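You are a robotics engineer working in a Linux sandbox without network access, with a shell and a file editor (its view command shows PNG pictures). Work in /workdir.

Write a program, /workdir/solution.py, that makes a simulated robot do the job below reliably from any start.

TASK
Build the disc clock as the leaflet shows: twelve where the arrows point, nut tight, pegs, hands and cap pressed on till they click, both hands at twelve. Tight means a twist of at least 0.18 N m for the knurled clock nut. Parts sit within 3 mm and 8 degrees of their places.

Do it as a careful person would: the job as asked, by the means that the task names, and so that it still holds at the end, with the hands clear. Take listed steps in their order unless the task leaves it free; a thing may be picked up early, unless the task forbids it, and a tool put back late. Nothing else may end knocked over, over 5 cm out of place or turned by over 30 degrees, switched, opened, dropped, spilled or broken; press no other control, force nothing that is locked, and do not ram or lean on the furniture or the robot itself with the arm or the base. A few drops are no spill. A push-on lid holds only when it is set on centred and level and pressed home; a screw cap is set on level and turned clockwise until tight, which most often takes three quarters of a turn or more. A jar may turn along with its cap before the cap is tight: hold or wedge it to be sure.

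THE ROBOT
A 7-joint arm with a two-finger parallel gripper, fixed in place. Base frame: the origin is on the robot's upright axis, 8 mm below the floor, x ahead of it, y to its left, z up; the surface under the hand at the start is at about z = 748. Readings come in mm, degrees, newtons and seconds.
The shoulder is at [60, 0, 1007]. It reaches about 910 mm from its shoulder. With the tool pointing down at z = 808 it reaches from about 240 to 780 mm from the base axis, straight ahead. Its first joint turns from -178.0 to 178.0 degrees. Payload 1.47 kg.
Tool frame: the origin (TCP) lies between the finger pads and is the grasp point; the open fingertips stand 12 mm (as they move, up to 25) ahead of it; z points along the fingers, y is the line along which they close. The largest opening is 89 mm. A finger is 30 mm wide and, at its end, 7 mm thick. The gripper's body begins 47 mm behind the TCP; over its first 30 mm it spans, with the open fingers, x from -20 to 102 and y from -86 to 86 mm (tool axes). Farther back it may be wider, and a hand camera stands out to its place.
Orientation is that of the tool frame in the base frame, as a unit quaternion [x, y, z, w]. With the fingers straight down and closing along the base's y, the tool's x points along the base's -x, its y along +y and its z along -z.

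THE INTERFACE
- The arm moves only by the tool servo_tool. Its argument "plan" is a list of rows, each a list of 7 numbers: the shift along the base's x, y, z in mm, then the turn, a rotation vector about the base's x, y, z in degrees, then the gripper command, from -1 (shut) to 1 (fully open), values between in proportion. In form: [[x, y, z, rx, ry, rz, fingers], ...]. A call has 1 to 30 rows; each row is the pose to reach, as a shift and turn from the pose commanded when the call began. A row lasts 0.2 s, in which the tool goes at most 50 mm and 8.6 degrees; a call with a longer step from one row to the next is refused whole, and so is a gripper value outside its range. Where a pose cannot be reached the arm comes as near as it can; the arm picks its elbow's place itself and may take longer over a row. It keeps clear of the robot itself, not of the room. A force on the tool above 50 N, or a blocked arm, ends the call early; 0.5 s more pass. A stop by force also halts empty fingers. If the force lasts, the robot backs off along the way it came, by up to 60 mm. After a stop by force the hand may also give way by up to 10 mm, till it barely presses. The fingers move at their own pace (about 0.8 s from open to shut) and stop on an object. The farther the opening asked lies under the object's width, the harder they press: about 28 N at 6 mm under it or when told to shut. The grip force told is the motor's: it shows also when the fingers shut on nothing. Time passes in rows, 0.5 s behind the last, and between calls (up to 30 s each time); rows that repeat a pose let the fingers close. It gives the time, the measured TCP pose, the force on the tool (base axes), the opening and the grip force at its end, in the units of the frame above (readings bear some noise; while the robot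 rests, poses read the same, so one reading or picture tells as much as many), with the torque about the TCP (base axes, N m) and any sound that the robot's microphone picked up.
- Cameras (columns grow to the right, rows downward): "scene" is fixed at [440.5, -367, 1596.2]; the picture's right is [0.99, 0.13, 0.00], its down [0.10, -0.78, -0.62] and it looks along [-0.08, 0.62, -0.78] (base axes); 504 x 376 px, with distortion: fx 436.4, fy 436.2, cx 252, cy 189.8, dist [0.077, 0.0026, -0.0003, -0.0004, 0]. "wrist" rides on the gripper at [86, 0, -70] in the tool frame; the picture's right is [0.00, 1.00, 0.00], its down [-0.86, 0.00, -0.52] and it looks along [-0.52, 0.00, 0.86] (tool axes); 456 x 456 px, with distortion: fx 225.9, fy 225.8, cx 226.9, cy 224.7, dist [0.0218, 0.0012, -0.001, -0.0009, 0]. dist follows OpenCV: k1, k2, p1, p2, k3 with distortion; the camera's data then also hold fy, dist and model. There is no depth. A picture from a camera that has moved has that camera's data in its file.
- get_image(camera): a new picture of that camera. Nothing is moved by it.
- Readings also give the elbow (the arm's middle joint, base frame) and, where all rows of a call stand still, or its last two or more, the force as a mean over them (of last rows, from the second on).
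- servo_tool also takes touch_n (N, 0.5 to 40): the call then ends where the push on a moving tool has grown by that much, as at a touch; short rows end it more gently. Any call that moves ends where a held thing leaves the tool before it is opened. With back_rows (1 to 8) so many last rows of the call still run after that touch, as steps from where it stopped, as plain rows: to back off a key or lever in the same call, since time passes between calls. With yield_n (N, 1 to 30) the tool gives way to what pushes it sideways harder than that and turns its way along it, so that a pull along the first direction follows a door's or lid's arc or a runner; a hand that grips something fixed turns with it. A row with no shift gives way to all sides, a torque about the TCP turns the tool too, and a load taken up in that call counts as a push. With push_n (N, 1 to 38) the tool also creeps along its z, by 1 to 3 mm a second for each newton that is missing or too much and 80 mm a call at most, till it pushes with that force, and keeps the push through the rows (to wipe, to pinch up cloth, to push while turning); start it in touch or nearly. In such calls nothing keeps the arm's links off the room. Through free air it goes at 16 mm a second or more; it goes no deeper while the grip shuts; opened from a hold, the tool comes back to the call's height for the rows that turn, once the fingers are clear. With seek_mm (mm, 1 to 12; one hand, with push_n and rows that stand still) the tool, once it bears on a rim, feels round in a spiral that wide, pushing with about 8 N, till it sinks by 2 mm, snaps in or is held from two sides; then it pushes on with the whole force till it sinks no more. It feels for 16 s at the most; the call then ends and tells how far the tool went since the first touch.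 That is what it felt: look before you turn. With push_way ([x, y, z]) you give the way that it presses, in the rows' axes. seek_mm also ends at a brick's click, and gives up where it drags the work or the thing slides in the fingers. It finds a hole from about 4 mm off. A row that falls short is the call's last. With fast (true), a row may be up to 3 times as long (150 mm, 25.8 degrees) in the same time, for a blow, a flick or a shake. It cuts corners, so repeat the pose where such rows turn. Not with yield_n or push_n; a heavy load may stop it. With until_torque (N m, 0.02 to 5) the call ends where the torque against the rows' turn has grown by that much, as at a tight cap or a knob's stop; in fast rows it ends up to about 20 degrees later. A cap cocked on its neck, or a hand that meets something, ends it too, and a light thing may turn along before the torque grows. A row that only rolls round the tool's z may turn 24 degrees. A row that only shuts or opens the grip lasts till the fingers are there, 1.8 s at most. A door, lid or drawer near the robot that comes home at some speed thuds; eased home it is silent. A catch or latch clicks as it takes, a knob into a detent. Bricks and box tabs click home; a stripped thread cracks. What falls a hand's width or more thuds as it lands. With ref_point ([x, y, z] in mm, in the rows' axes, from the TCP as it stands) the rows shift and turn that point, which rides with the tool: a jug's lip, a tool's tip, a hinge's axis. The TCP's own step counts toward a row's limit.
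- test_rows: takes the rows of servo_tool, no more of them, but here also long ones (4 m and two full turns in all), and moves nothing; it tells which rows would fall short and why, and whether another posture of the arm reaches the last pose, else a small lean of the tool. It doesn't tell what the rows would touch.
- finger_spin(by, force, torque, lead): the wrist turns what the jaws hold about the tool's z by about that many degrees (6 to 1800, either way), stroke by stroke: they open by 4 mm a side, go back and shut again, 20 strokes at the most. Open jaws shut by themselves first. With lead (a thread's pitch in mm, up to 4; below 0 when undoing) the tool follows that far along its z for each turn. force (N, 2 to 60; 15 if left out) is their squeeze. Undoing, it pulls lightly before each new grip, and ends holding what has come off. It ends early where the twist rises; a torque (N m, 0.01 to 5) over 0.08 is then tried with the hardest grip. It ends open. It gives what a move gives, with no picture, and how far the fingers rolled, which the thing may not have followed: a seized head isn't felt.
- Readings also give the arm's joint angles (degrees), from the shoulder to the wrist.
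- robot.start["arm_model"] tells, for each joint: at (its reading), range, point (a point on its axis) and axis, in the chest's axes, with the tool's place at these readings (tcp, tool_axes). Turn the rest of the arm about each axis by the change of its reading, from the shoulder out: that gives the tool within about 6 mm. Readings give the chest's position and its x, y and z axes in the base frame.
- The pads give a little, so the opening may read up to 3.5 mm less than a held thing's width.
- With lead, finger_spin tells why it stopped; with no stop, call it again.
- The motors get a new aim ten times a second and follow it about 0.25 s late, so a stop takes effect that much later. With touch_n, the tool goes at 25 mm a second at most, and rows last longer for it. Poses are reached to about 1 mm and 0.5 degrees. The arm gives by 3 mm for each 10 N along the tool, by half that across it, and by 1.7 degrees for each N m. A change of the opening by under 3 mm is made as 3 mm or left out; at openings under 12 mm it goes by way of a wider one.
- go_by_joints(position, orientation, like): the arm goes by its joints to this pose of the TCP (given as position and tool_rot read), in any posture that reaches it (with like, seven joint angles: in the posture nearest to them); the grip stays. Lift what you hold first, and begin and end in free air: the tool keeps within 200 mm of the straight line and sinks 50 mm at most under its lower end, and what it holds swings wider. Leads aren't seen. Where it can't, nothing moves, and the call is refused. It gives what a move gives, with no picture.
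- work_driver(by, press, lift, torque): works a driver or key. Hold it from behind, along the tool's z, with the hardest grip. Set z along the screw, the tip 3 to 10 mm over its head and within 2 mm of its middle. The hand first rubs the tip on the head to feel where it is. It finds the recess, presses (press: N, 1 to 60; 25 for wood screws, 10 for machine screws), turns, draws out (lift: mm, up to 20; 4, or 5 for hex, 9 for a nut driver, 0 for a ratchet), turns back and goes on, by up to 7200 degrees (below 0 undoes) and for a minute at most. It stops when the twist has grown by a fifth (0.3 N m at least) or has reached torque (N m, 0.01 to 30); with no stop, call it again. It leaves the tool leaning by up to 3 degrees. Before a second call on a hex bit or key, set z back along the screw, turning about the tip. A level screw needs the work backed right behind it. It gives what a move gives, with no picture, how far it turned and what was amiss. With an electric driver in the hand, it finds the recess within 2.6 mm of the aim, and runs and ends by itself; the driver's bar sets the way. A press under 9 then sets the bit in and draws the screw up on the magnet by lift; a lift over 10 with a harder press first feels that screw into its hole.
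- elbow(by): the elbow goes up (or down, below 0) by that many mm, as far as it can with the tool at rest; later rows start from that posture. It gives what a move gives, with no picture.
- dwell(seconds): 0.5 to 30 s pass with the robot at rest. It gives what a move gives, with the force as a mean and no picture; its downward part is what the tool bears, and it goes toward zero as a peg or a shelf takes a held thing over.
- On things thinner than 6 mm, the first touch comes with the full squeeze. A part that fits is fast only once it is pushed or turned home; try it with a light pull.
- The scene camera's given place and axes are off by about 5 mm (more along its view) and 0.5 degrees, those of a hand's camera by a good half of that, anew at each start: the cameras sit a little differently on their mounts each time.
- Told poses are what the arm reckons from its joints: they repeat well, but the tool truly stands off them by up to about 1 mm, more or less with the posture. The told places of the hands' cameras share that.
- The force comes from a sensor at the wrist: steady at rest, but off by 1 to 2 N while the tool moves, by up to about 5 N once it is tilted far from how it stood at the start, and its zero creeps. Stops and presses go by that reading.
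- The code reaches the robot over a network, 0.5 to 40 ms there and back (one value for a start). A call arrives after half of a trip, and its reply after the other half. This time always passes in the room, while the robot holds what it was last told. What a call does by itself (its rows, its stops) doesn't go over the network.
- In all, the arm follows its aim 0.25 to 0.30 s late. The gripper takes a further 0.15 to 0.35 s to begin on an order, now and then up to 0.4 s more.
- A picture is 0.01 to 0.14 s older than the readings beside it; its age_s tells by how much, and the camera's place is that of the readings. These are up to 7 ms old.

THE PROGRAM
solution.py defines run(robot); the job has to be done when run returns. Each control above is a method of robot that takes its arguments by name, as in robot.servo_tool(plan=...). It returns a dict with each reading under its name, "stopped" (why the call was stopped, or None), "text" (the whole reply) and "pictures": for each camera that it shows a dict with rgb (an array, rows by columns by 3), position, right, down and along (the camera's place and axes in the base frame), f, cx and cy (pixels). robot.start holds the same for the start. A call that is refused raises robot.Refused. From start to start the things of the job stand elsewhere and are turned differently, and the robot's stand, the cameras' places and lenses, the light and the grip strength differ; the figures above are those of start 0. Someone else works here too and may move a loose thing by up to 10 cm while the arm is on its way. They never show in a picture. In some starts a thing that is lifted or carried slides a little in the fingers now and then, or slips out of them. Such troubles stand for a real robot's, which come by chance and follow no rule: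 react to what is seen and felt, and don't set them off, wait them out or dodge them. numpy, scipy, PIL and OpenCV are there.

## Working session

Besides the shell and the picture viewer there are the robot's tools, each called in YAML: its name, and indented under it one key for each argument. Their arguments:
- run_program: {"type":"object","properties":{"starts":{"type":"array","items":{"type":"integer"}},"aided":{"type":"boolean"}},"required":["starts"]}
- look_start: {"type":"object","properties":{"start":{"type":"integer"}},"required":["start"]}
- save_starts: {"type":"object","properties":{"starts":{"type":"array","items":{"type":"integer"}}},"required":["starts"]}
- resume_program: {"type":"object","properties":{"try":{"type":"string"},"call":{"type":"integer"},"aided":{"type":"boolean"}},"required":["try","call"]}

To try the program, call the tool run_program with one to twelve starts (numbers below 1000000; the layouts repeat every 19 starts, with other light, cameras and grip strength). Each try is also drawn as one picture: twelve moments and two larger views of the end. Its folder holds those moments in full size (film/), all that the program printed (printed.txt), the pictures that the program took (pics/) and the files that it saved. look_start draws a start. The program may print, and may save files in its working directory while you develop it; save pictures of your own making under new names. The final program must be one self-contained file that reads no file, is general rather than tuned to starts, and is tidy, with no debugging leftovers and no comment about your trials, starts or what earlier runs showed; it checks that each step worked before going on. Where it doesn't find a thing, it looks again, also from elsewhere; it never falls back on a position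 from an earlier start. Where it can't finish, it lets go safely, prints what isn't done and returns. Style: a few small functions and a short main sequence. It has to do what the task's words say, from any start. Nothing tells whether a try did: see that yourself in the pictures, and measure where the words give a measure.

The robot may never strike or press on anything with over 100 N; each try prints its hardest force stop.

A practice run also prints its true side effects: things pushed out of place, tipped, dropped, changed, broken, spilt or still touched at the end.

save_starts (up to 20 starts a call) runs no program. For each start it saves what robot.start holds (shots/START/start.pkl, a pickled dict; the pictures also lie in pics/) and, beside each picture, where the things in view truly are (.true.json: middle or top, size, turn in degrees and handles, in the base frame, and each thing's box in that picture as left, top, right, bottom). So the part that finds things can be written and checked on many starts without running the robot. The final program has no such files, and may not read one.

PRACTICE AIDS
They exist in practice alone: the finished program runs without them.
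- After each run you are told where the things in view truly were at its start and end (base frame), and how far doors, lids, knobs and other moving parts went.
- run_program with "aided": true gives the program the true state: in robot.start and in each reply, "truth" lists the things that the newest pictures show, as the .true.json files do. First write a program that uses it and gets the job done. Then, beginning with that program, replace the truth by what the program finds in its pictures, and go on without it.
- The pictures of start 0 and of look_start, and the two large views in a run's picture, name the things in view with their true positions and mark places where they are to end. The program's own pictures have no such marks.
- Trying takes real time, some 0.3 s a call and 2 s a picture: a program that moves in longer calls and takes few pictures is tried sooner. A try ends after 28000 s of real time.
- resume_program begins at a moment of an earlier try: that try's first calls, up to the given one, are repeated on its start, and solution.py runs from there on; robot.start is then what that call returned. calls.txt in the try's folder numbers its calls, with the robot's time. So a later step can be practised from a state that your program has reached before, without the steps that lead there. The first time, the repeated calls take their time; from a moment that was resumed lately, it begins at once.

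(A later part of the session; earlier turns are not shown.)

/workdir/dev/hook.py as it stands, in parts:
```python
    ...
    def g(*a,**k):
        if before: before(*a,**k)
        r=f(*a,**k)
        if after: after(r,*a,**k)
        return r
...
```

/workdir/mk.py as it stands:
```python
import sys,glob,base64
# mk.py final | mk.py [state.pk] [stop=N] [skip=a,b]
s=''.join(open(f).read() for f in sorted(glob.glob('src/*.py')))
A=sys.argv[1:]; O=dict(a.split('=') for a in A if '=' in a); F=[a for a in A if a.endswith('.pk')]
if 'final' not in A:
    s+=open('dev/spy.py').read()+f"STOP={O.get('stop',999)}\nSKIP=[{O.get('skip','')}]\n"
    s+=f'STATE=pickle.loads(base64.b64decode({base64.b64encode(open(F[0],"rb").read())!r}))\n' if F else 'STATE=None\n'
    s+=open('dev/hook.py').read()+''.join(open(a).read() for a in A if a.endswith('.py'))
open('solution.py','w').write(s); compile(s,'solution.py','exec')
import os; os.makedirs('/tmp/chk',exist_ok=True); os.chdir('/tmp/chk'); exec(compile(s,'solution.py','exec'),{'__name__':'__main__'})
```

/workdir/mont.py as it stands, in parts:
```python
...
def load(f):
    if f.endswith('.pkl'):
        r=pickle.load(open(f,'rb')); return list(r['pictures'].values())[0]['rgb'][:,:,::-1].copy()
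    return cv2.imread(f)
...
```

```bash
cd /workdir && cp -r src src_060 && python mk.py final && wc solution.py && python -m pyflakes solution.py 2>&1 | head; grep -n 'print\|open(\|pickle\|truth\|log\b\|TODO\|debug' solution.py; echo; grep -n '#' solution.py | cut -c1-170; awk 'length>140' solution.py | wc -l; cat src/10_geometry.py src/30_vision.py
```

```text
 1438  9118 73327 solution.py
python3.13: No module named pyflakes
183:        self.shade, self.chroma = np.log(self.rgb[..., 1] + 4), -np.diff(np.log(self.rgb + 4))
1412:            print(f"The {part.shape.name} looks out of place.")
1425:    print(f"Stopped, as {trouble}. Not mounted: {', '.join(left)}.")

24:# ---------------------------------------------------------------- geometry
102:# ---------------------------------------------------------------- the kit
108:    pieces: list            # convex pieces, each given by its corners
109:    radius: float = 0       # of the round side that the fingers hold
110:    band: tuple = (0, 0)    # from where to where that side reaches along the axis
111:    length: float = 0       # of a hand, from its axis to its point
124:    match: float = 1        # how well it agrees with the pictures
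162:FREE_SIDE = 130     # from twelve, anticlockwise: where the hand has room to lie level
167:# ---------------------------------------------------------------- seeing
171:    mount: np.ndarray       # the true camera frame within the told one
172:    wood: np.ndarray        # the chroma that the kit's wood has in this light
217:        ruddy = red - 0.6 * yellow      # zero for wood and for grey things, lit or shaded
218:        if colour == "fringe":          # the blurred edges of red and blue things look brown
220:        if colour == "brown":           # bright wood bleeds into the hue of small dark things
282:    colours = sample(view.rgb, pixels[:, None] + across[..., None] * normals[:, None]) ** 1.8       # blur mixes light, not its code
415:    if tilt < 30 and shape is RED_PEG:      # upside down it has the same outline, but its stem shows within that
474:# ---------------------------------------------------------------- the arm
477:AIM_STEPS = np.array([1, 1, 1, 0.5, 0.5, 0.5])      # the arm takes its aim in such steps
519:        high[3] += 9        # the elbow has to fold nearly as far as it can
654:        self.jig = pose(self.arm.shoulder + [340, 50, -260])    # the middle of the reach, until the jig is found
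656:        self.face = self.held = self.held_width = None          # a held part's pose is in the tool frame
792:# ---------------------------------------------------------------- finding the kit
864:# ---------------------------------------------------------------- taking and setting down
867:UPRIGHT = 8         # a part tilted less than this is taken to stand
868:OVERTURNED = 110    # a part tilted further than this cannot be stood up in one move
974:    if abs(tool[2, 1]) > 0.3:       # the part leans on the lower finger, which would tip it back if it rose
1098:# ---------------------------------------------------------------- the face
1194:# ---------------------------------------------------------------- the small parts
1199:    height: float       # of the seated part's foot over the face
1200:    entry: float        # how far over its seat the part first meets the hole or the spindle
1201:    started: float      # how near to its seat it has to be before it is let go
1202:    force: float        # with which it is pushed there
1203:    hour: int = 0       # of a peg
1380:# ---------------------------------------------------------------- the job
0
"""Builds the disc clock: face, centre disc, nut, red pegs, brown pegs, hour hand, minute hand, cap.

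Lengths are in mm and angles in degrees. A pose is a 4 x 4 matrix. A part's frame has its origin at
the foot of its axis, z up that axis and, for the face and the hands, x toward twelve.
"""
from contextlib import suppress
from dataclasses import dataclass
from functools import lru_cache
from itertools import chain, combinations, product

import cv2
import numpy as np
from numpy.linalg import inv, norm
from scipy import ndimage
from scipy.spatial.transform import Rotation

UP = np.array([0.0, 0.0, 1.0])


class Trouble(Exception):
    """A step did not work out."""


# ---------------------------------------------------------------- geometry

def pose(at=(0, 0, 0), turn=(0, 0, 0)):
    result = np.eye(4)
    result[:3, :3] = cv2.Rodrigues(np.radians(np.array(turn, float)))[0]
    result[:3, 3] = at
    return result


def shifted(x=0, y=0, z=0):
    return pose((x, y, z))


def turned(x=0, y=0, z=0):
    return pose(turn=(x, y, z))


def placed(frame, at):
    """The frame's orientation at another position."""
    result = frame.copy()
    result[:3, 3] = at
    return result


def spun(frame, *turn):
    """The frame turned where it stands, by a rotation vector in base axes."""
    return placed(turned(*turn) @ frame, frame[:3, 3])


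def apply(frame, points):
    return np.asarray(points, float) @ frame[:3, :3].T + frame[:3, 3]


def step_between(start, end):
    """Shift and rotation vector, in base axes, that lead from one pose to another."""
    turn = Rotation.from_matrix(end[:3, :3] @ start[:3, :3].T).as_rotvec(degrees=True)
    return np.r_[end[:3, 3] - start[:3, 3], turn]


def bearing(vector):
    return np.degrees(np.arctan2(vector[1], vector[0]))


def apart(first, second):
    """The level distance between points."""
    return norm(first[..., :2] - second[..., :2], axis=-1)


def tilt_of(frame):
    return np.degrees(np.arccos(np.clip(frame[2, 2], -1, 1)))


def wrapped(angle):
    return (angle + 180) % 360 - 180


def lattice(xs, ys, zs):
    return np.stack(np.meshgrid(xs, ys, zs), -1).reshape(-1, 3).astype(float)


def circle(radius, z, count=24):
    angles = np.linspace(0, 2 * np.pi, count, endpoint=False)
    return np.c_[radius * np.cos(angles), radius * np.sin(angles), np.full(count, z)]


def lathe(*rings):
    return np.vstack([circle(radius, z) for radius, z in rings])


def block(length, width, height):
    return lattice([-length / 2, length / 2], [-width / 2, width / 2], [0, height])


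def blade(stations, heights):
    """A shape that is mirrored about y = 0, from (x, half width) pairs."""
    return np.vstack([lattice(x, [-half, half], heights) for x, half in stations])


# ---------------------------------------------------------------- seeing

@dataclass
class Camera:
    mount: np.ndarray       # the true camera frame within the told one
    wood: np.ndarray        # the chroma that the kit's wood has in this light


class View:
    """A wrist picture, with where it was taken from."""

    def __init__(self, camera, picture, fingers=()):
        self.camera, self.lens = camera, picture
        self.rgb = cv2.GaussianBlur(picture["rgb"].astype(np.float32), (0, 0), 0.7)
        self.told = pose(picture["position"])
        self.told[:3, :3] = np.transpose([picture["right"], picture["down"], picture["along"]])
        self.shade, self.chroma = np.log(self.rgb[..., 1] + 4), -np.diff(np.log(self.rgb + 4))
        self.maps = {}
        self.open = np.pad(np.ones(np.subtract(self.rgb.shape[:2], 6), np.float32), 3)
        for finger in fingers:
            self.blank(finger)

    def blank(self, corners):
        """Takes a convex thing, and what it hides, out of the picture."""
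        cv2.fillConvexPoly(self.open, cv2.convexHull(self.pixels(corners).astype(np.int32)), 0)

    @property
    def frame(self):
        return self.told @ self.camera.mount

    def pixels(self, points):
        lens, local = self.lens, apply(inv(self.frame), points)
        x, y = np.moveaxis(local[..., :2] / np.maximum(local[..., 2:], 10), -1, 0)
        k1, k2, p1, p2, k3 = lens["dist"]
        r = np.minimum(x * x + y * y, 4)
        gain = 1 + r * (k1 + r * (k2 + r * k3))
        return np.stack([lens["f"] * (x * gain + 2 * p1 * x * y + p2 * (r + 2 * x * x)) + lens["cx"],
                         lens["fy"] * (y * gain + 2 * p2 * x * y + p1 * (r + 2 * y * y)) + lens["cy"]], -1)

    def likeness(self, colour):
        """A map from -1 to 1 that is positive where the picture has that colour."""
        if colour not in self.maps:
            self.maps[colour] = np.clip(self.measure(colour), -1, 1).astype(np.float32)
        return self.maps[colour]

    def measure(self, colour):
        if colour in ("dark", "light"):
            kind = cv2.MORPH_BLACKHAT if colour == "dark" else cv2.MORPH_TOPHAT
            return cv2.morphologyEx(self.shade, kind, np.ones((23, 23))) / 0.2 - 2
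        red, yellow = np.moveaxis(self.chroma - self.camera.wood, -1, 0)
        ruddy = red - 0.6 * yellow      # zero for wood and for grey things, lit or shaded
        if colour == "fringe":          # the blurred edges of red and blue things look brown
            return ndimage.binary_dilation(ndimage.binary_opening((ruddy > 0.42) | (yellow < -0.5), iterations=2), iterations=4)
        if colour == "brown":           # bright wood bleeds into the hue of small dark things
            return np.where(self.likeness("fringe"), -1, (ruddy - 0.07) / 0.07 + 0.3 * self.likeness("dark"))
        if colour == "brass":
            glare = ndimage.binary_dilation(self.rgb[..., 1] > 247, iterations=3)
            glare &= ndimage.binary_dilation(ndimage.binary_opening(yellow > 0.5), iterations=20)
            return np.where(glare, 1, (yellow - 0.3) / 0.15)
        return {"red": (ruddy - 0.38) / 0.2,
                "green": np.minimum(-ruddy - 0.2, -red - 0.25) / 0.15,
                "blue": (-yellow - 0.48) / 0.12,
                "wood": np.minimum(yellow + 0.15, 0.2 - abs(ruddy)) / 0.1}[colour]

    def shows(self, colour, points):
        """The likeness at these points in space; 0 where they are out of sight."""
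        return sample(self.likeness(colour) * self.open, self.pixels(points))


def sample(image, pixels):
    grid = pixels.astype(np.float32)
    if grid.ndim == 2:
        return cv2.remap(image, grid[None], None, cv2.INTER_LINEAR)[0]
    return cv2.remap(image, grid, None, cv2.INTER_LINEAR)


def level_grid(centre, half, pitch):
    steps = np.arange(-half, half + pitch / 2, pitch)
    return lattice(steps, steps, 0).reshape(len(steps), -1, 3) + centre


def outline(shape, where, view):
    """Points in space on the shape's silhouette, and its outward normals in the picture."""
    hulls = []
    for piece in shape.pieces:
        corners = apply(where, piece)
        pixels = view.pixels(corners)
        order = cv2.convexHull(pixels.astype(np.float32), returnPoints=False)[:, 0]
        order = np.r_[order, order[0]]
        edges = np.diff(pixels[order], axis=0)
        lengths = norm(edges, axis=1) + 1e-9
        normals = edges[:, ::-1] * [1, -1] / lengths[:, None]
        run = np.r_[0, np.cumsum(lengths)]
        marks = np.arange(0, run[-1], max(2, run[-1] / 150))
        points = np.transpose([np.interp(marks, run, axis) for axis in corners[order].T])
        hulls.append((points, normals[np.searchsorted(run, marks, "right") - 1],
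                      normals, (normals * pixels[order[:-1]]).sum(1)))
    points, normals = (np.vstack([hull[k] for hull in hulls]) for k in (0, 1))
    just_outside = view.pixels(points) + normals
    keep = sample(view.open, just_outside) > 0.99
    if shape.colour == "brown":
        keep &= sample(view.likeness("fringe"), just_outside) < 0.5
    for _, _, sides, offsets in hulls:
        keep &= (just_outside @ sides.T - offsets).max(1) > 0
    return points[keep], normals[keep]


def edge_offsets(view, colour, pixels, normals, reach):
    """How far along each normal the colour ends, in pixels, and how clearly it does."""
    steps = np.arange(-reach - 2, reach + 2.1, 0.5)
    profile = sample(view.likeness(colour), pixels[:, None] + steps[:, None] * normals[:, None])
    total = np.cumsum(profile, 1)
    clarity = np.clip(np.minimum(total.max(1), total.max(1) - total[:, -1]) / 2, 0, 1)
    rough = steps[total.argmax(1)] + 0.25
    across = rough[:, None] + np.arange(-2.25, 2.3, 0.5)
    colours = sample(view.rgb, pixels[:, None] + across[..., None] * normals[:, None]) ** 1.8       # blur mixes light, not its code
    contrast = colours[:, :1] - colours[:, -1:]
    cover = ((colours - colours[:, -1:]) * contrast).sum(2) / ((contrast ** 2).sum(2) + 1e-6)
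    return rough + np.clip(np.clip(cover, 0, 1).sum(1) / 2 - 2.5, -1, 1), clarity


def edge_equations(shape, where, view, reach, visible):
    """Silhouette points, how fast each crosses its edge as it moves, its offset and its clarity."""
    points, normals = outline(shape, where, view)
    if visible:
        keep = visible(points, view.frame[:3, 3])
        points, normals = points[keep], normals[keep]
    if not len(points):
        return points, points, np.zeros(0), np.zeros(0)
    pixels = view.pixels(points[:, None] + np.vstack([np.zeros(3), 0.1 * np.eye(3)]))
    slopes = ((pixels[:, 1:] - pixels[:, :1]) * normals[:, None]).sum(2) / 0.1
    return (points, slopes) + edge_offsets(view, shape.colour, pixels[:, 0], normals, reach)


def motion_rows(frame, points, slopes):
    """How the edges move with a small shift and turn along the frame's axes."""
    slopes = slopes @ frame[:3, :3]
    return np.c_[slopes, np.radians(np.cross(apply(inv(frame), points), slopes))]


def fit(shape, where, views, loose, reaches=(6, 4, 3, 2, 2), axes=np.eye(4), pivot=None, visible=None, calibrate=False):
    """Moves a shape till its silhouette lies on the pictures' edges; gives the pose and the share that does.

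    loose tells how far the first guess may be off along and about the axes. With calibrate, the camera's
    seat on its mount is solved for as well.
    """
    stiffness = 1 / np.maximum(np.r_[loose, np.multiply(calibrate, [1, 1, 2, 0.1, 0.1, 0.1])], 1e-4) ** 2
    moved, match = np.zeros(12), 0
    for reach in reaches:
        hinge = placed(axes, apply(where, shape.middle if pivot is None else pivot))
        found = [edge_equations(shape, where, view, reach, visible) for view in views]
        rows = np.vstack([np.c_[motion_rows(hinge, *edges[:2]), -motion_rows(view.frame, *edges[:2])]
                          for view, edges in zip(views, found)])
        offsets, clarity = (np.concatenate([edges[k] for edges in found]) for k in (2, 3))
        if len(offsets) < 8:
            return where, 0
        change = np.zeros(12)
        for scale in (reach, reach / 2, reach / 4):
            weighted = rows.T * clarity / (1 + ((offsets - rows @ change) / scale) ** 2)
            change = np.linalg.solve(weighted @ rows + np.diag(stiffness), weighted @ offsets - stiffness * moved)
        moved += change
        where = hinge @ pose(change[:3], change[3:6]) @ inv(hinge) @ where
        if calibrate:
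            views[0].camera.mount = views[0].camera.mount @ pose(change[6:9], change[9:])
        match = np.mean(clarity * np.exp(-(offsets - rows @ change) ** 2))
    return where, match


def patches(mask, grid):
    """The connected patches of a mask over a level grid, each as its points."""
    labels, _ = ndimage.label(mask)
    return [grid[window][labels[window] == k + 1] for k, window in enumerate(ndimage.find_objects(labels))]


def wooden_things(views, centre):
    """Middle, sides (the shorter first) and the shorter side's bearing of every large wooden patch."""
    grid = level_grid(centre, 800, 2)
    for view in views:
        wood = ndimage.binary_opening(view.shows("wood", grid) > 0, iterations=2)
        for patch in patches(wood, grid):
            middle, sides, angle = cv2.minAreaRect(patch[:, :2].astype(np.float32))
            if min(sides) > 80:
                yield np.r_[middle, centre[2]], np.sort(sides), angle + 90 * (sides[0] > sides[1]), view


def best_fit(shape, guesses, views, loose, reaches):
    fits = [fit(shape, guess, views, loose, reaches) for guess in guesses]
    return max(fits, key=lambda result: result[1], default=(None, 0))


def toward_twelve(face, views):
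    """Turns the face's frame so that x points at the widest of its four numerals."""
    def ink(frame, patch):
        return np.mean([np.maximum(view.shows("dark", apply(frame, patch)), 0) for view in views])

    frames = [face @ turned(z=angle) for angle in range(0, 360, 30)]
    numeral = lattice(range(46, 66), range(-10, 11), FACE.height)
    first = max(range(3), key=lambda k: sum(ink(frame, numeral) for frame in frames[k::3]))
    return max(frames[first::3], key=lambda frame: ink(frame, lattice(range(42, 70), range(-15, 16), FACE.height)))
```

run_program:
  starts: [184,185,186,187,188,189,190,191]

```text
start 184: the program ran to its end; ended at 1948 s after 1204 calls; force stops 0; side effects: none; picture: runs/061_start184/film.png
truly, at the start (base frame, mm): clock face middle [342.0, 505.0, 772.0], turned -52.0 degrees; brown centre disc middle [704.0, 237.0, 756.0], turned -52.0 degrees; small brown peg middle [481.0, 75.0, 746.0], turned 105.0 degrees; small brown peg middle [529.0, 6.0, 746.0], turned -165.0 degrees; small brown peg middle [570.0, 16.0, 754.0], turned -52.0 degrees; small brown peg middle [661.0, -130.0, 746.0], turned 174.0 degrees; small brown peg middle [547.0, 126.0, 754.0], turned -52.0 degrees; small brown peg middle [578.0, 86.0, 754.0], turned -52.0 degrees; small brown peg middle [610.0, 47.0, 754.0], turned -52.0 degrees; small brown peg middle [741.0, 17.0, 746.0], turned -149.0 degrees; large red peg middle [491.0, 166.0, 748.0], turned 122.0 degrees; large red peg middle [618.0, 118.0, 754.0], turned -52.0 degrees; large red peg middle [649.0, 78.0, 754.0], turned -52.0 degrees; large red peg middle [702.0, 81.0, 748.0], turned 142.0 degrees; knurled clock nut middle [655.0, 198.0, 757.0], turned -52.0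 degrees; short blue hour hand middle [755.0, 145.0, 749.0], turned -49.0 degrees
truly, at the end (base frame, mm): clock face middle [500.0, 305.0, 777.0], turned -53.0 degrees; brown centre disc middle [500.0, 305.0, 788.0], turned -33.0 degrees; small brown peg middle [582.0, 315.0, 788.0], turned 30.0 degrees; small brown peg middle [576.0, 273.0, 788.0], turned 125.0 degrees; small brown peg middle [423.0, 337.0, 788.0], turned -6.0 degrees; small brown peg middle [510.0, 223.0, 788.0], turned -6.0 degrees; small brown peg middle [489.0, 387.0, 787.0], turned -28.0 degrees; small brown peg middle [468.0, 228.0, 787.0], turned -39.0 degrees; small brown peg middle [418.0, 294.0, 787.0], turned -16.0 degrees; small brown peg middle [532.0, 381.0, 788.0], turned 157.0 degrees; large red peg middle [566.0, 355.0, 788.0], turned 93.0 degrees; large red peg middle [550.0, 239.0, 788.0], turned -44.0 degrees; large red peg middle [434.0, 255.0, 788.0], turned -28.0 degrees; large red peg middle [450.0, 371.0, 788.0], turned 154.0 degrees; knurled clock nut middle [500.0, 305.0, 795.0], turned -45.0 degrees; short blue hour hand middle [516.0, 317.0, 804.0], turned -52.0 degrees

start 185: the program ran to its end; ended at 2141 s after 1253 calls; force stops 1, the hardest at 50 N; side effects: none; picture: runs/061_start185/film.png
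truly, at the start (base frame, mm): clock face middle [244.0, 445.0, 765.0], turned -50.0 degrees; brown centre disc middle [610.0, 187.0, 750.0], turned -44.0 degrees; small brown peg middle [389.0, 114.0, 740.0], turned 120.0 degrees; small brown peg middle [439.0, -47.0, 740.0], turned -175.0 degrees; small brown peg middle [484.0, -38.0, 747.0], turned -50.0 degrees; small brown peg middle [659.0, -115.0, 740.0], turned -114.0 degrees; small brown peg middle [455.0, 110.0, 742.0], turned 63.0 degrees; small brown peg middle [490.0, 32.0, 747.0], turned -50.0 degrees; small brown peg middle [522.0, -6.0, 747.0], turned -50.0 degrees; small brown peg middle [556.0, -90.0, 740.0], turned 102.0 degrees; large red peg middle [551.0, 240.0, 742.0], turned 127.0 degrees; large red peg middle [528.0, 64.0, 747.0], turned -50.0 degrees; large red peg middle [560.0, 26.0, 747.0], turned -50.0 degrees; large red peg middle [660.0, -30.0, 742.0], turned 32.0 degrees; knurled clock nut middle [564.0, 145.0, 751.0], turned -50.0 degrees; short blue hour hand middle [648.0, 82.0, 745.0], turned -56.0 degrees
truly, at the end (base frame, mm): clock face middle [406.0, 249.0, 771.0], turned -51.0 degrees; brown centre disc middle [407.0, 248.0, 781.0], turned -24.0 degrees; small brown peg middle [484.0, 219.0, 781.0], turned 84.0 degrees; small brown peg middle [436.0, 326.0, 781.0], turned 117.0 degrees; small brown peg middle [329.0, 279.0, 781.0], turned -3.0 degrees; small brown peg middle [394.0, 331.0, 781.0], turned 94.0 degrees; small brown peg middle [488.0, 261.0, 781.0], turned 140.0 degrees; small brown peg middle [376.0, 171.0, 781.0], turned -25.0 degrees; small brown peg middle [324.0, 236.0, 781.0], turned -14.0 degrees; small brown peg middle [419.0, 167.0, 781.0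], turned 77.0 degrees; large red peg middle [458.0, 184.0, 781.0], turned 118.0 degrees; large red peg middle [342.0, 197.0, 781.0], turned -29.0 degrees; large red peg middle [354.0, 313.0, 781.0], turned -2.0 degrees; large red peg middle [471.0, 301.0, 781.0], turned -115.0 degrees; knurled clock nut middle [406.0, 249.0, 788.0], turned -78.0 degrees; short blue hour hand middle [422.0, 261.0, 797.0], turned -51.0 degrees

start 186: the program ran to its end; ended at 1799 s after 1087 calls; force stops 0; side effects: none; picture: runs/061_start186/film.png
truly, at the start (base frame, mm): clock face middle [456.0, 174.0, 782.0], turned -87.0 degrees; brown centre disc middle [585.0, -259.0, 766.0], turned -90.0 degrees; small brown peg middle [331.0, -226.0, 756.0], turned 91.0 degrees; small brown peg middle [354.0, -306.0, 764.0], turned -87.0 degrees; small brown peg middle [319.0, -387.0, 756.0], turned 132.0 degrees; small brown peg middle [519.0, -460.0, 756.0], turned 27.0 degrees; small brown peg middle [401.0, -254.0, 764.0], turned -87.0 degrees; small brown peg middle [403.0, -304.0, 764.0], turned -87.0 degrees; small brown peg middle [406.0, -354.0, 764.0], turned -87.0 degrees; small brown peg middle [408.0, -404.0, 764.0], turned -87.0 degrees; large red peg middle [451.0, -252.0, 764.0], turned -87.0 degrees; large red peg middle [490.0, -280.0, 759.0], turned 158.0 degrees; large red peg middle [456.0, -352.0, 764.0], turned -87.0 degrees; large red peg middle [343.0, -491.0, 759.0], turned -77.0 degrees; knurled clock nut middle [530.0, -258.0, 767.0], turned -87.0 degrees; short blue hour hand middle [578.0, -356.0, 762.0], turned -96.0 degrees
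truly, at the end (base frame, mm): clock face middle [468.0, -80.0, 787.0], turned -88.0 degrees; brown centre disc middle [468.0, -80.0, 798.0], turned -72.0 degrees; small brown peg middle [541.0, -119.0, 798.0], turned -101.0 degrees; small brown peg middle [397.0, -125.0, 798.0], turned -60.0 degrees; small brown peg middle [512.0, -150.0, 798.0], turned 94.0 degrees; small brown peg middle [538.0, -36.0, 798.0], turned -102.0 degrees; small brown peg middle [429.0, -154.0, 798.0], turned -85.0 degrees; small brown peg middle [506.0, -7.0, 798.0], turned -38.0 degrees; small brown peg middle [394.0, -42.0, 799.0], turned -45.0 degrees; small brown peg middle [423.0, -10.0, 798.0], turned -46.0 degrees; large red peg middle [550.0, -77.0, 798.0], turned -64.0 degrees; large red peg middle [471.0, -163.0, 798.0], turned 132.0 degrees; large red peg middle [385.0, -84.0, 798.0], turned -58.0 degrees; large red peg middle [464.0, 3.0, 798.0], turned -16.0 degrees; knurled clock nut middle [468.0, -80.0, 805.0], turned -78.0 degrees; short blue hour hand middle [488.0, -79.0, 814.0], turned -87.0 degrees

start 187: the program ran to its end; ended at 1817 s after 1107 calls; force stops 0; side effects: none; picture: runs/061_start187/film.png
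truly, at the start (base frame, mm): clock face middle [343.0, 451.0, 772.0], turned -46.0 degrees; brown centre disc middle [728.0, 217.0, 756.0], turned -46.0 degrees; small brown peg middle [525.0, 88.0, 746.0], turned -108.0 degrees; small brown peg middle [581.0, 21.0, 754.0], turned -46.0 degrees; small brown peg middle [616.0, -15.0, 754.0], turned -46.0 degrees; small brown peg middle [696.0, -147.0, 746.0], turned -150.0 degrees; small brown peg middle [583.0, 92.0, 754.0], turned -46.0 degrees; small brown peg middle [617.0, 55.0, 754.0], turned -46.0 degrees; small brown peg middle [652.0, 19.0, 754.0], turned -46.0 degrees; small brown peg middle [686.0, -17.0, 754.0], turned -46.0 degrees; large red peg middle [582.0, 173.0, 748.0], turned -125.0 degrees; large red peg middle [692.0, 116.0, 748.0], turned 169.0 degrees; large red peg middle [721.0, 83.0, 748.0], turned 171.0 degrees; large red peg middle [756.0, -32.0, 748.0], turned 146.0 degrees; knurled clock nut middle [685.0, 177.0, 757.0], turned -59.0 degrees; short blue hour hand middle [764.0, 125.0, 757.0], turned -46.0 degrees
truly, at the end (base frame, mm): clock face middle [519.0, 266.0, 777.0], turned -47.0 degrees; brown centre disc middle [519.0, 266.0, 788.0], turned -27.0 degrees; small brown peg middle [600.0, 285.0, 787.0], turned 145.0 degrees; small brown peg middle [500.0, 347.0, 787.0], turned -3.0 degrees; small brown peg middle [438.0, 247.0, 787.0], turned -10.0 degrees; small brown peg middle [598.0, 242.0, 787.0], turned -96.0 degrees; small brown peg middle [543.0, 345.0, 787.0], turned -23.0 degrees; small brown peg middle [538.0, 185.0, 787.0], turned -23.0 degrees; small brown peg middle [495.0, 187.0, 787.0], turned -19.0 degrees; small brown peg middle [440.0, 290.0,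 787.0], turned -8.0 degrees; large red peg middle [576.0, 205.0, 787.0], turned 8.0 degrees; large red peg middle [458.0, 209.0, 787.0], turned 150.0 degrees; large red peg middle [462.0, 327.0, 787.0], turned 168.0 degrees; large red peg middle [580.0, 323.0, 787.0], turned 14.0 degrees; knurled clock nut middle [519.0, 266.0, 795.0], turned -50.0 degrees; short blue hour hand middle [534.0, 280.0, 804.0], turned -47.0 degrees

start 188: the program ran to its end; ended at 1848 s after 1074 calls; force stops 0; side effects: none; picture: runs/061_start188/film.png
truly, at the start (base frame, mm): clock face middle [458.0, 173.0, 767.0], turned -91.0 degrees; brown centre disc middle [561.0, -266.0, 752.0], turned -94.0 degrees; small brown peg middle [266.0, -241.0, 742.0], turned -157.0 degrees; small brown peg middle [285.0, -376.0, 742.0], turned 68.0 degrees; small brown peg middle [324.0, -350.0, 750.0], turned -91.0 degrees; small brown peg middle [292.0, -461.0, 742.0], turned 122.0 degrees; small brown peg middle [376.0, -251.0, 750.0], turned -91.0 degrees; small brown peg middle [375.0, -301.0, 750.0], turned -91.0 degrees; small brown peg middle [374.0, -351.0, 750.0], turned -91.0 degrees; small brown peg middle [327.0, -497.0, 742.0], turned -174.0 degrees; large red peg middle [426.0, -251.0, 750.0], turned -91.0 degrees; large red peg middle [425.0, -301.0, 750.0], turned -91.0 degrees; large red peg middle [458.0, -364.0, 744.0], turned 74.0 degrees; large red peg middle [371.0, -455.0, 744.0], turned -12.0 degrees; knurled clock nut middle [505.0, -263.0, 753.0], turned -91.0 degrees; short blue hour hand middle [534.0, -365.0, 747.0], turned -92.0 degrees
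truly, at the end (base frame, mm): clock face middle [454.0, -82.0, 773.0], turned -92.0 degrees; brown centre disc middle [454.0, -82.0, 783.0], turned -80.0 degrees; small brown peg middle [524.0, -125.0, 783.0], turned 44.0 degrees; small brown peg middle [493.0, -155.0, 783.0], turned 35.0 degrees; small brown peg middle [415.0, -9.0, 783.0], turned -36.0 degrees; small brown peg middle [527.0, -42.0, 783.0], turned 52.0 degrees; small brown peg middle [497.0, -11.0, 783.0], turned -47.0 degrees; small brown peg middle [381.0, -121.0, 783.0], turned -65.0 degrees; small brown peg middle [383.0, -38.0, 783.0], turned -55.0 degrees; small brown peg middle [410.0, -152.0, 783.0], turned 39.0 degrees; large red peg middle [537.0, -84.0, 783.0], turned -67.0 degrees; large red peg middle [451.0, -165.0, 783.0], turned -72.0 degrees; large red peg middle [371.0, -79.0, 783.0], turned 58.0 degrees; large red peg middle [456.0, 1.0, 783.0], turned 47.0 degrees; knurled clock nut middle [454.0, -82.0, 790.0], turned -80.0 degrees; short blue hour hand middle [474.0, -83.0, 800.0], turned -92.0 degrees

start 189: the program ran to its end; ended at 2202 s after 1302 calls; force stops 0; side effects: none; picture: runs/061_start189/film.png
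truly, at the start (base frame, mm): clock face middle [138.0, 526.0, 769.0], turned -42.0 degrees; brown centre disc middle [539.0, 322.0, 754.0], turned -44.0 degrees; small brown peg middle [302.0, 221.0, 744.0], turned -87.0 degrees; small brown peg middle [380.0, 83.0, 744.0], turned 65.0 degrees; small brown peg middle [416.0, 35.0, 744.0], turned 111.0 degrees; small brown peg middle [464.0, 0.0, 744.0], turned -101.0 degrees; small brown peg middle [345.0, 204.0, 744.0], turned -2.0 degrees; small brown peg middle [444.0, 155.0, 752.0], turned -42.0 degrees; small brown peg middle [482.0, 122.0, 752.0], turned -42.0 degrees; small brown peg middle [519.0, 89.0, 752.0], turned -42.0 degrees; large red peg middle [429.0, 273.0, 747.0], turned -149.0 degrees; large red peg middle [522.0, 203.0, 746.0], turned -60.0 degrees; large red peg middle [558.0, 164.0, 746.0], turned -48.0 degrees; large red peg middle [594.0, 145.0, 747.0], turned 139.0 degrees; knurled clock nut middle [500.0, 278.0, 755.0], turned -42.0 degrees; short blue hour hand middle [592.0, 230.0, 750.0], turned -49.0 degrees
truly, at the end (base frame, mm): clock face middle [329.0, 357.0, 775.0], turned -43.0 degrees; brown centre disc middle [329.0, 357.0, 785.0], turned 4.0 degrees; small brown peg middle [408.0, 382.0, 785.0], turned -80.0 degrees; small brown peg middle [347.0, 438.0, 785.0], turned -48.0 degrees; small brown peg middle [354.0, 278.0, 785.0], turned -78.0 degrees; small brown peg middle [304.0, 436.0, 785.0], turned -65.0 degrees; small brown peg middle [410.0, 339.0, 785.0], turned 166.0 degrees; small brown peg middle [311.0, 276.0, 785.0], turned -10.0 degrees; small brown peg middle [250.0, 332.0, 785.0], turned 7.0 degrees; small brown peg middle [248.0, 375.0, 785.0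], turned 8.0 degrees; large red peg middle [385.0, 418.0, 785.0], turned 126.0 degrees; large red peg middle [268.0, 413.0, 785.0], turned -43.0 degrees; large red peg middle [390.0, 301.0, 785.0], turned -131.0 degrees; large red peg middle [273.0, 296.0, 786.0], turned 156.0 degrees; knurled clock nut middle [329.0, 357.0, 792.0], turned -35.0 degrees; short blue hour hand middle [342.0, 371.0, 802.0], turned -42.0 degrees

start 190: the program ran to its end; ended at 1927 s after 1141 calls; force stops 0; side effects: none; picture: runs/061_start190/film.png
truly, at the start (base frame, mm): clock face middle [201.0, 506.0, 770.0], turned -47.0 degrees; brown centre disc middle [584.0, 269.0, 754.0], turned -47.0 degrees; small brown peg middle [289.0, 213.0, 744.0], turned -179.0 degrees; small brown peg middle [408.0, 55.0, 744.0], turned -122.0 degrees; small brown peg middle [469.0, 38.0, 752.0], turned -47.0 degrees; small brown peg middle [662.0, -16.0, 744.0], turned -26.0 degrees; small brown peg middle [378.0, 131.0, 744.0], turned 135.0 degrees; small brown peg middle [471.0, 109.0, 752.0], turned -47.0 degrees; small brown peg middle [506.0, 72.0, 752.0], turned -47.0 degrees; small brown peg middle [659.0, 44.0, 744.0], turned 107.0 degrees; large red peg middle [474.0, 179.0, 752.0], turned -47.0 degrees; large red peg middle [549.0, 160.0, 747.0], turned -48.0 degrees; large red peg middle [542.0, 107.0, 752.0], turned -47.0 degrees; large red peg middle [603.0, 45.0, 746.0], turned -176.0 degrees; knurled clock nut middle [538.0, 226.0, 755.0], turned -47.0 degrees; short blue hour hand middle [619.0, 177.0, 755.0], turned -47.0 degrees
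truly, at the end (base frame, mm): clock face middle [376.0, 320.0, 775.0], turned -48.0 degrees; brown centre disc middle [376.0, 319.0, 786.0], turned -35.0 degrees; small brown peg middle [457.0, 337.0, 785.0], turned -16.0 degrees; small brown peg middle [401.0, 399.0, 785.0], turned -34.0 degrees; small brown peg middle [297.0, 345.0, 785.0], turned 8.0 degrees; small brown peg middle [358.0, 401.0, 785.0], turned -63.0 degrees; small brown peg middle [455.0, 294.0, 785.0], turned -138.0 degrees; small brown peg middle [351.0, 240.0, 785.0], turned -24.0 degrees; small brown peg middle [295.0, 302.0, 786.0], turned -11.0 degrees; small brown peg middle [394.0, 238.0, 785.0], turned -72.0 degrees; large red peg middle [432.0, 258.0, 785.0], turned -40.0 degrees; large red peg middle [437.0, 375.0, 785.0], turned 138.0 degrees; large red peg middle [314.0, 264.0, 785.0], turned -16.0 degrees; large red peg middle [320.0, 381.0, 785.0], turned -75.0 degrees; knurled clock nut middle [376.0, 320.0, 793.0], turned -47.0 degrees; short blue hour hand middle [390.0, 334.0, 802.0], turned -46.0 degrees

start 191: the program ran to its end; ended at 2034 s after 1237 calls; force stops 0; side effects: none; picture: runs/061_start191/film.png
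truly, at the start (base frame, mm): clock face middle [439.0, 311.0, 774.0], turned -83.0 degrees; brown centre disc middle [606.0, -108.0, 758.0], turned -91.0 degrees; small brown peg middle [328.0, -135.0, 748.0], turned -142.0 degrees; small brown peg middle [309.0, -191.0, 748.0], turned -82.0 degrees; small brown peg middle [375.0, -225.0, 756.0], turned -83.0 degrees; small brown peg middle [371.0, -378.0, 748.0], turned -21.0 degrees; small brown peg middle [413.0, -120.0, 756.0], turned -83.0 degrees; small brown peg middle [419.0, -170.0, 756.0], turned -83.0 degrees; small brown peg middle [425.0, -219.0, 756.0], turned -83.0 degrees; small brown peg middle [424.0, -345.0, 748.0], turned 20.0 degrees; large red peg middle [463.0, -114.0, 756.0], turned -83.0 degrees; large red peg middle [469.0, -164.0, 756.0], turned -83.0 degrees; large red peg middle [474.0, -214.0, 756.0], turned -83.0 degrees; large red peg middle [516.0, -350.0, 750.0], turned -115.0 degrees; knurled clock nut middle [545.0, -129.0, 757.0], turned -85.0 degrees; short blue hour hand middle [578.0, -203.0, 759.0], turned -83.0 degrees
truly, at the end (base frame, mm): clock face middle [469.0, 58.0, 779.0], turned -85.0 degrees; brown centre disc middle [469.0, 58.0, 790.0], turned -70.0 degrees; small brown peg middle [516.0, -10.0, 790.0], turned 97.0 degrees; small brown peg middle [544.0, 23.0, 790.0], turned -27.0 degrees; small brown peg middle [421.0, 126.0, 789.0], turned -36.0 degrees; small brown peg middle [434.0, -17.0, 790.0], turned 111.0 degrees; small brown peg middle [504.0, 133.0, 790.0], turned -47.0 degrees; small brown peg middle [401.0, 10.0, 789.0], turned -49.0 degrees; small brown peg middle [394.0, 93.0, 790.0], turned -35.0 degrees; small brown peg middle [537.0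, 106.0, 790.0], turned 73.0 degrees; large red peg middle [552.0, 65.0, 790.0], turned -46.0 degrees; large red peg middle [476.0, -25.0, 790.0], turned 90.0 degrees; large red peg middle [386.0, 51.0, 790.0], turned -48.0 degrees; large red peg middle [462.0, 141.0, 790.0], turned -65.0 degrees; knurled clock nut middle [469.0, 58.0, 797.0], turned -16.0 degrees; short blue hour hand middle [489.0, 59.0, 806.0], turned -88.0 degrees
```

```bash
cd /workdir; for r in runs/061*; do echo "$r printed: [$(cat $r/printed.txt)]"; done; ls runs/061_start184; tail -5 runs/061_start184/calls.txt | cut -c1-300; grep -c snap runs/061_start184/calls.txt; grep -i 'spin' runs/061_start184/calls.txt | cut -c1-300; f=$(ls runs/061_start184/pics/*.json | sort -t/ -k4 -n | tail -1); echo $f; cat $f; cat t_end.py
```

```text
runs/061_start184 printed: []
runs/061_start185 printed: []
runs/061_start186 printed: []
runs/061_start187 printed: []
runs/061_start188 printed: []
runs/061_start189 printed: []
runs/061_start190 printed: []
runs/061_start191 printed: []
calls.txt
film
film.png
pics
printed.txt
solution.py
1200 1942.3 s get_image
1201 1945.0 s go_by_joints
1202 1945.0 s get_image
1203 1947.8 s go_by_joints
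1204 1947.8 s get_image
0
160 292.1 s finger_spin
164 352.1 s finger_spin
168 385.8 s finger_spin
runs/061_start184/pics/1266_wrist.json
{"position": [439.9, 365.0, 1006.4], "right": [0.7087, 0.7055, -0.0012], "down": [0.6048, -0.6067, 0.5158], "along": [0.3632, -0.3663, -0.8567], "f": 225.9, "cx": 226.9, "cy": 224.7, "fy": 225.8, "dist": [0.0218, 0.0012, -0.001, -0.0009, 0], "model": "radial", "age_s": 0.045}exec(open('t_ex.py').read())
ims=[]
for d in sorted(sum((glob.glob(f'runs/{a}*') for a in sys.argv[1:]),[])):
    run=d[5:]; N=sorted(int(f[-8:-4]) for f in glob.glob(f'runs/{run}/im_*.pkl')); b,K=load(run,N[-1]); v=rview(b.camera,run,N[-1])
    im=draw(v,[],b.face.middle+[0,0,20],115,1.5); cv2.putText(im,run,(4,16),0,.55,(0,255,255),2); ims.append(im)
sheet(ims,4)
```

```bash
cd /workdir && cat > t_fin.py <<'E'
# t_fin.py 061 : independent check of final-build runs from pics/ (minute hand direction vs line of red pegs)
import sys,glob,json,cv2,numpy as np,os
from scipy import ndimage
ims=[]
for d in sorted(sum((glob.glob(f'runs/{a}*') for a in sys.argv[1:]),[])):
    F=sorted(glob.glob(d+'/pics/*_wrist.png'),key=lambda f:int(os.path.basename(f).split('_')[0]))[-3:]; out=[]
    for f in F:
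        im=cv2.imread(f); c=json.load(open(f[:-3]+'json')); B,G,R=np.moveaxis(cv2.GaussianBlur(im.astype('f4'),(0,0),1)+4,-1,0)
        def flat(m):
            v,u=np.nonzero(m); p=cv2.undistortPoints(np.c_[u,v].astype('f4')[:,None],np.array([[c['f'],0,c['cx']],[0,c['fy'],c['cy']],[0,0,1]]),np.array(c['dist']))[:,0]
            r=p@np.array([c['right'],c['down']])+c['along']; return r[:,:2]/-r[:,2:]
        def blobs(m,n):
            L,k=ndimage.label(ndimage.binary_opening(m)); s=ndimage.sum(m,L,range(1,k+1)); return [L==i+1 for i in np.argsort(-s)[:n]]
        try:
            gm=blobs((G/R>1.35)&(G/B>1.1),1)[0]; g=flat(gm); rm=blobs(R/G>1.9,8); reds=np.array([flat(m).mean(0) for m in rm if m.sum()>120])
            reds=reds[np.argsort(np.linalg.norm(reds-g.mean(0),axis=1))[:4]]; t=reds[0]-reds[3]
            a=np.linalg.svd(g-g.mean(0),full_matrices=False)[2][0]; a*=np.sign(a@t)
            out.append(round(float(np.degrees(np.arctan2(t[0]*a[1]-t[1]*a[0],t@a))),1))
        except Exception as e: out.append(None)
    print(d[5:],'minute hand off twelve',out,'printed',repr(open(d+'/printed.txt').read()))
    cr=cv2.resize(im[70:360,83:373],(360,360),interpolation=cv2.INTER_CUBIC); cv2.putText(cr,d[5:],(4,16),0,.55,(0,255,255),2); ims.append(cr)
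ims+=[ims[0]*0]*(-len(ims)%4); cv2.imwrite('v/a.png',np.vstack([np.hstack(ims[i:i+4]) for i in range(0,len(ims),4)]))
E
python t_fin.py 061
```

```text
061_start184 minute hand off twelve [0.9, -0.2, None] printed ''
061_start185 minute hand off twelve [1.6, 1.1, -1.8] printed ''
061_start186 minute hand off twelve [None, 0.0, 3.1] printed ''
061_start187 minute hand off twelve [-3.1, -0.3, 2.2] printed ''
061_start188 minute hand off twelve [2.6, None, None] printed ''
061_start189 minute hand off twelve [74.9, None, None] printed ''
061_start190 minute hand off twelve [2.3, None, None] printed ''
061_start191 minute hand off twelve [None, None, 1.0] printed ''
```

View /workdir/v/a.png

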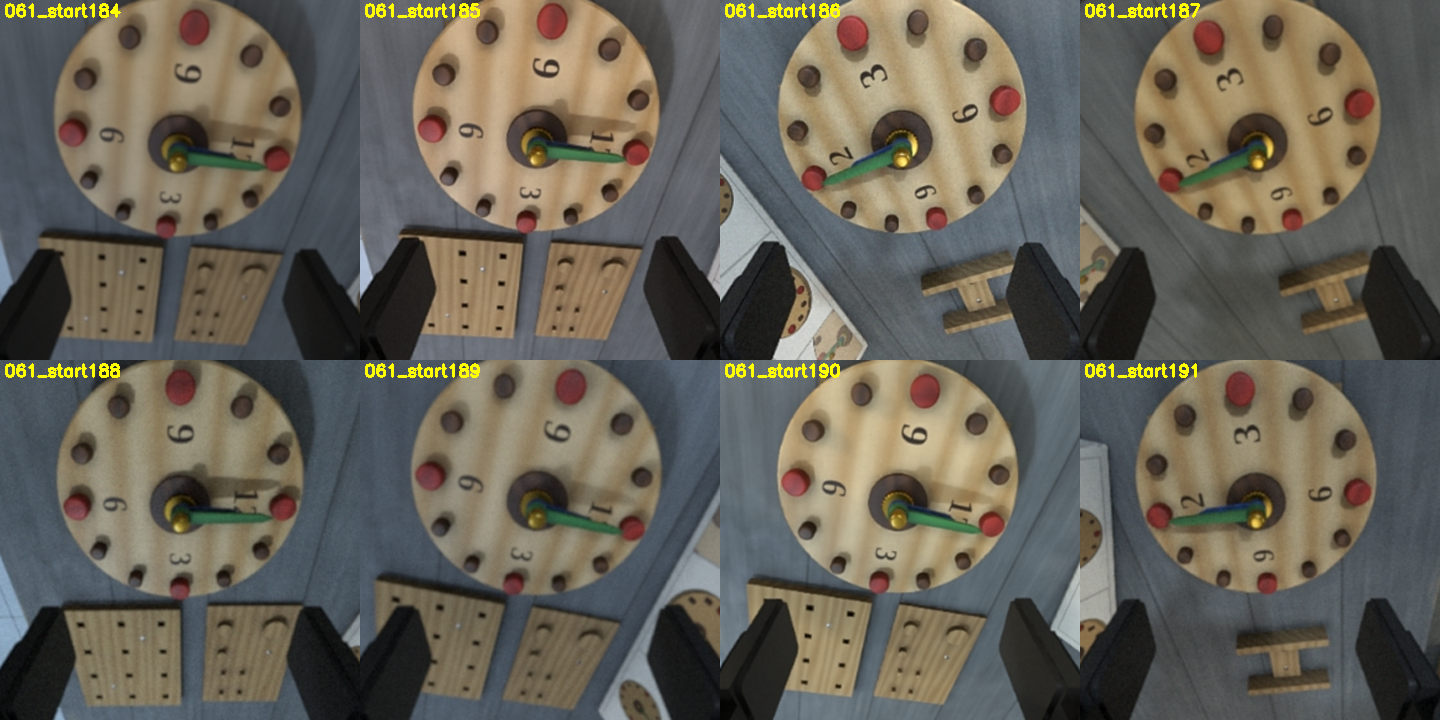

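```bash
cd /workdir && python - <<'E'
s=open('t_fin.py').read()
s=s.replace("        def flat(m):","        w=[np.median(x[120:270,170:290]) for x in (B,G,R)]; B,R=B*w[1]/w[0]*.78,R*w[1]/w[2]*1.15\n        def flat(m):").replace("blobs(R/G>1.9,8)","blobs((R/G>1.65)&(R>.45*w[1]),8)").replace("m.sum()>120","m.sum()>90")
open('t_fin.py','w').write(s)
E
python t_fin.py 061
```

```text
061_start184 minute hand off twelve [0.9, -0.4, -3.0] printed ''
061_start185 minute hand off twelve [1.4, 1.2, -2.3] printed ''
061_start186 minute hand off twelve [-2.8, -0.0, 3.0] printed ''
061_start187 minute hand off twelve [-3.4, -0.7, 1.4] printed ''
061_start188 minute hand off twelve [2.4, -0.7, -3.1] printed ''
061_start189 minute hand off twelve [4.3, 1.6, 0.9] printed ''
061_start190 minute hand off twelve [2.3, -0.5, -1.5] printed ''
061_start191 minute hand off twelve [-5.0, -2.1, 0.8] printed ''
```

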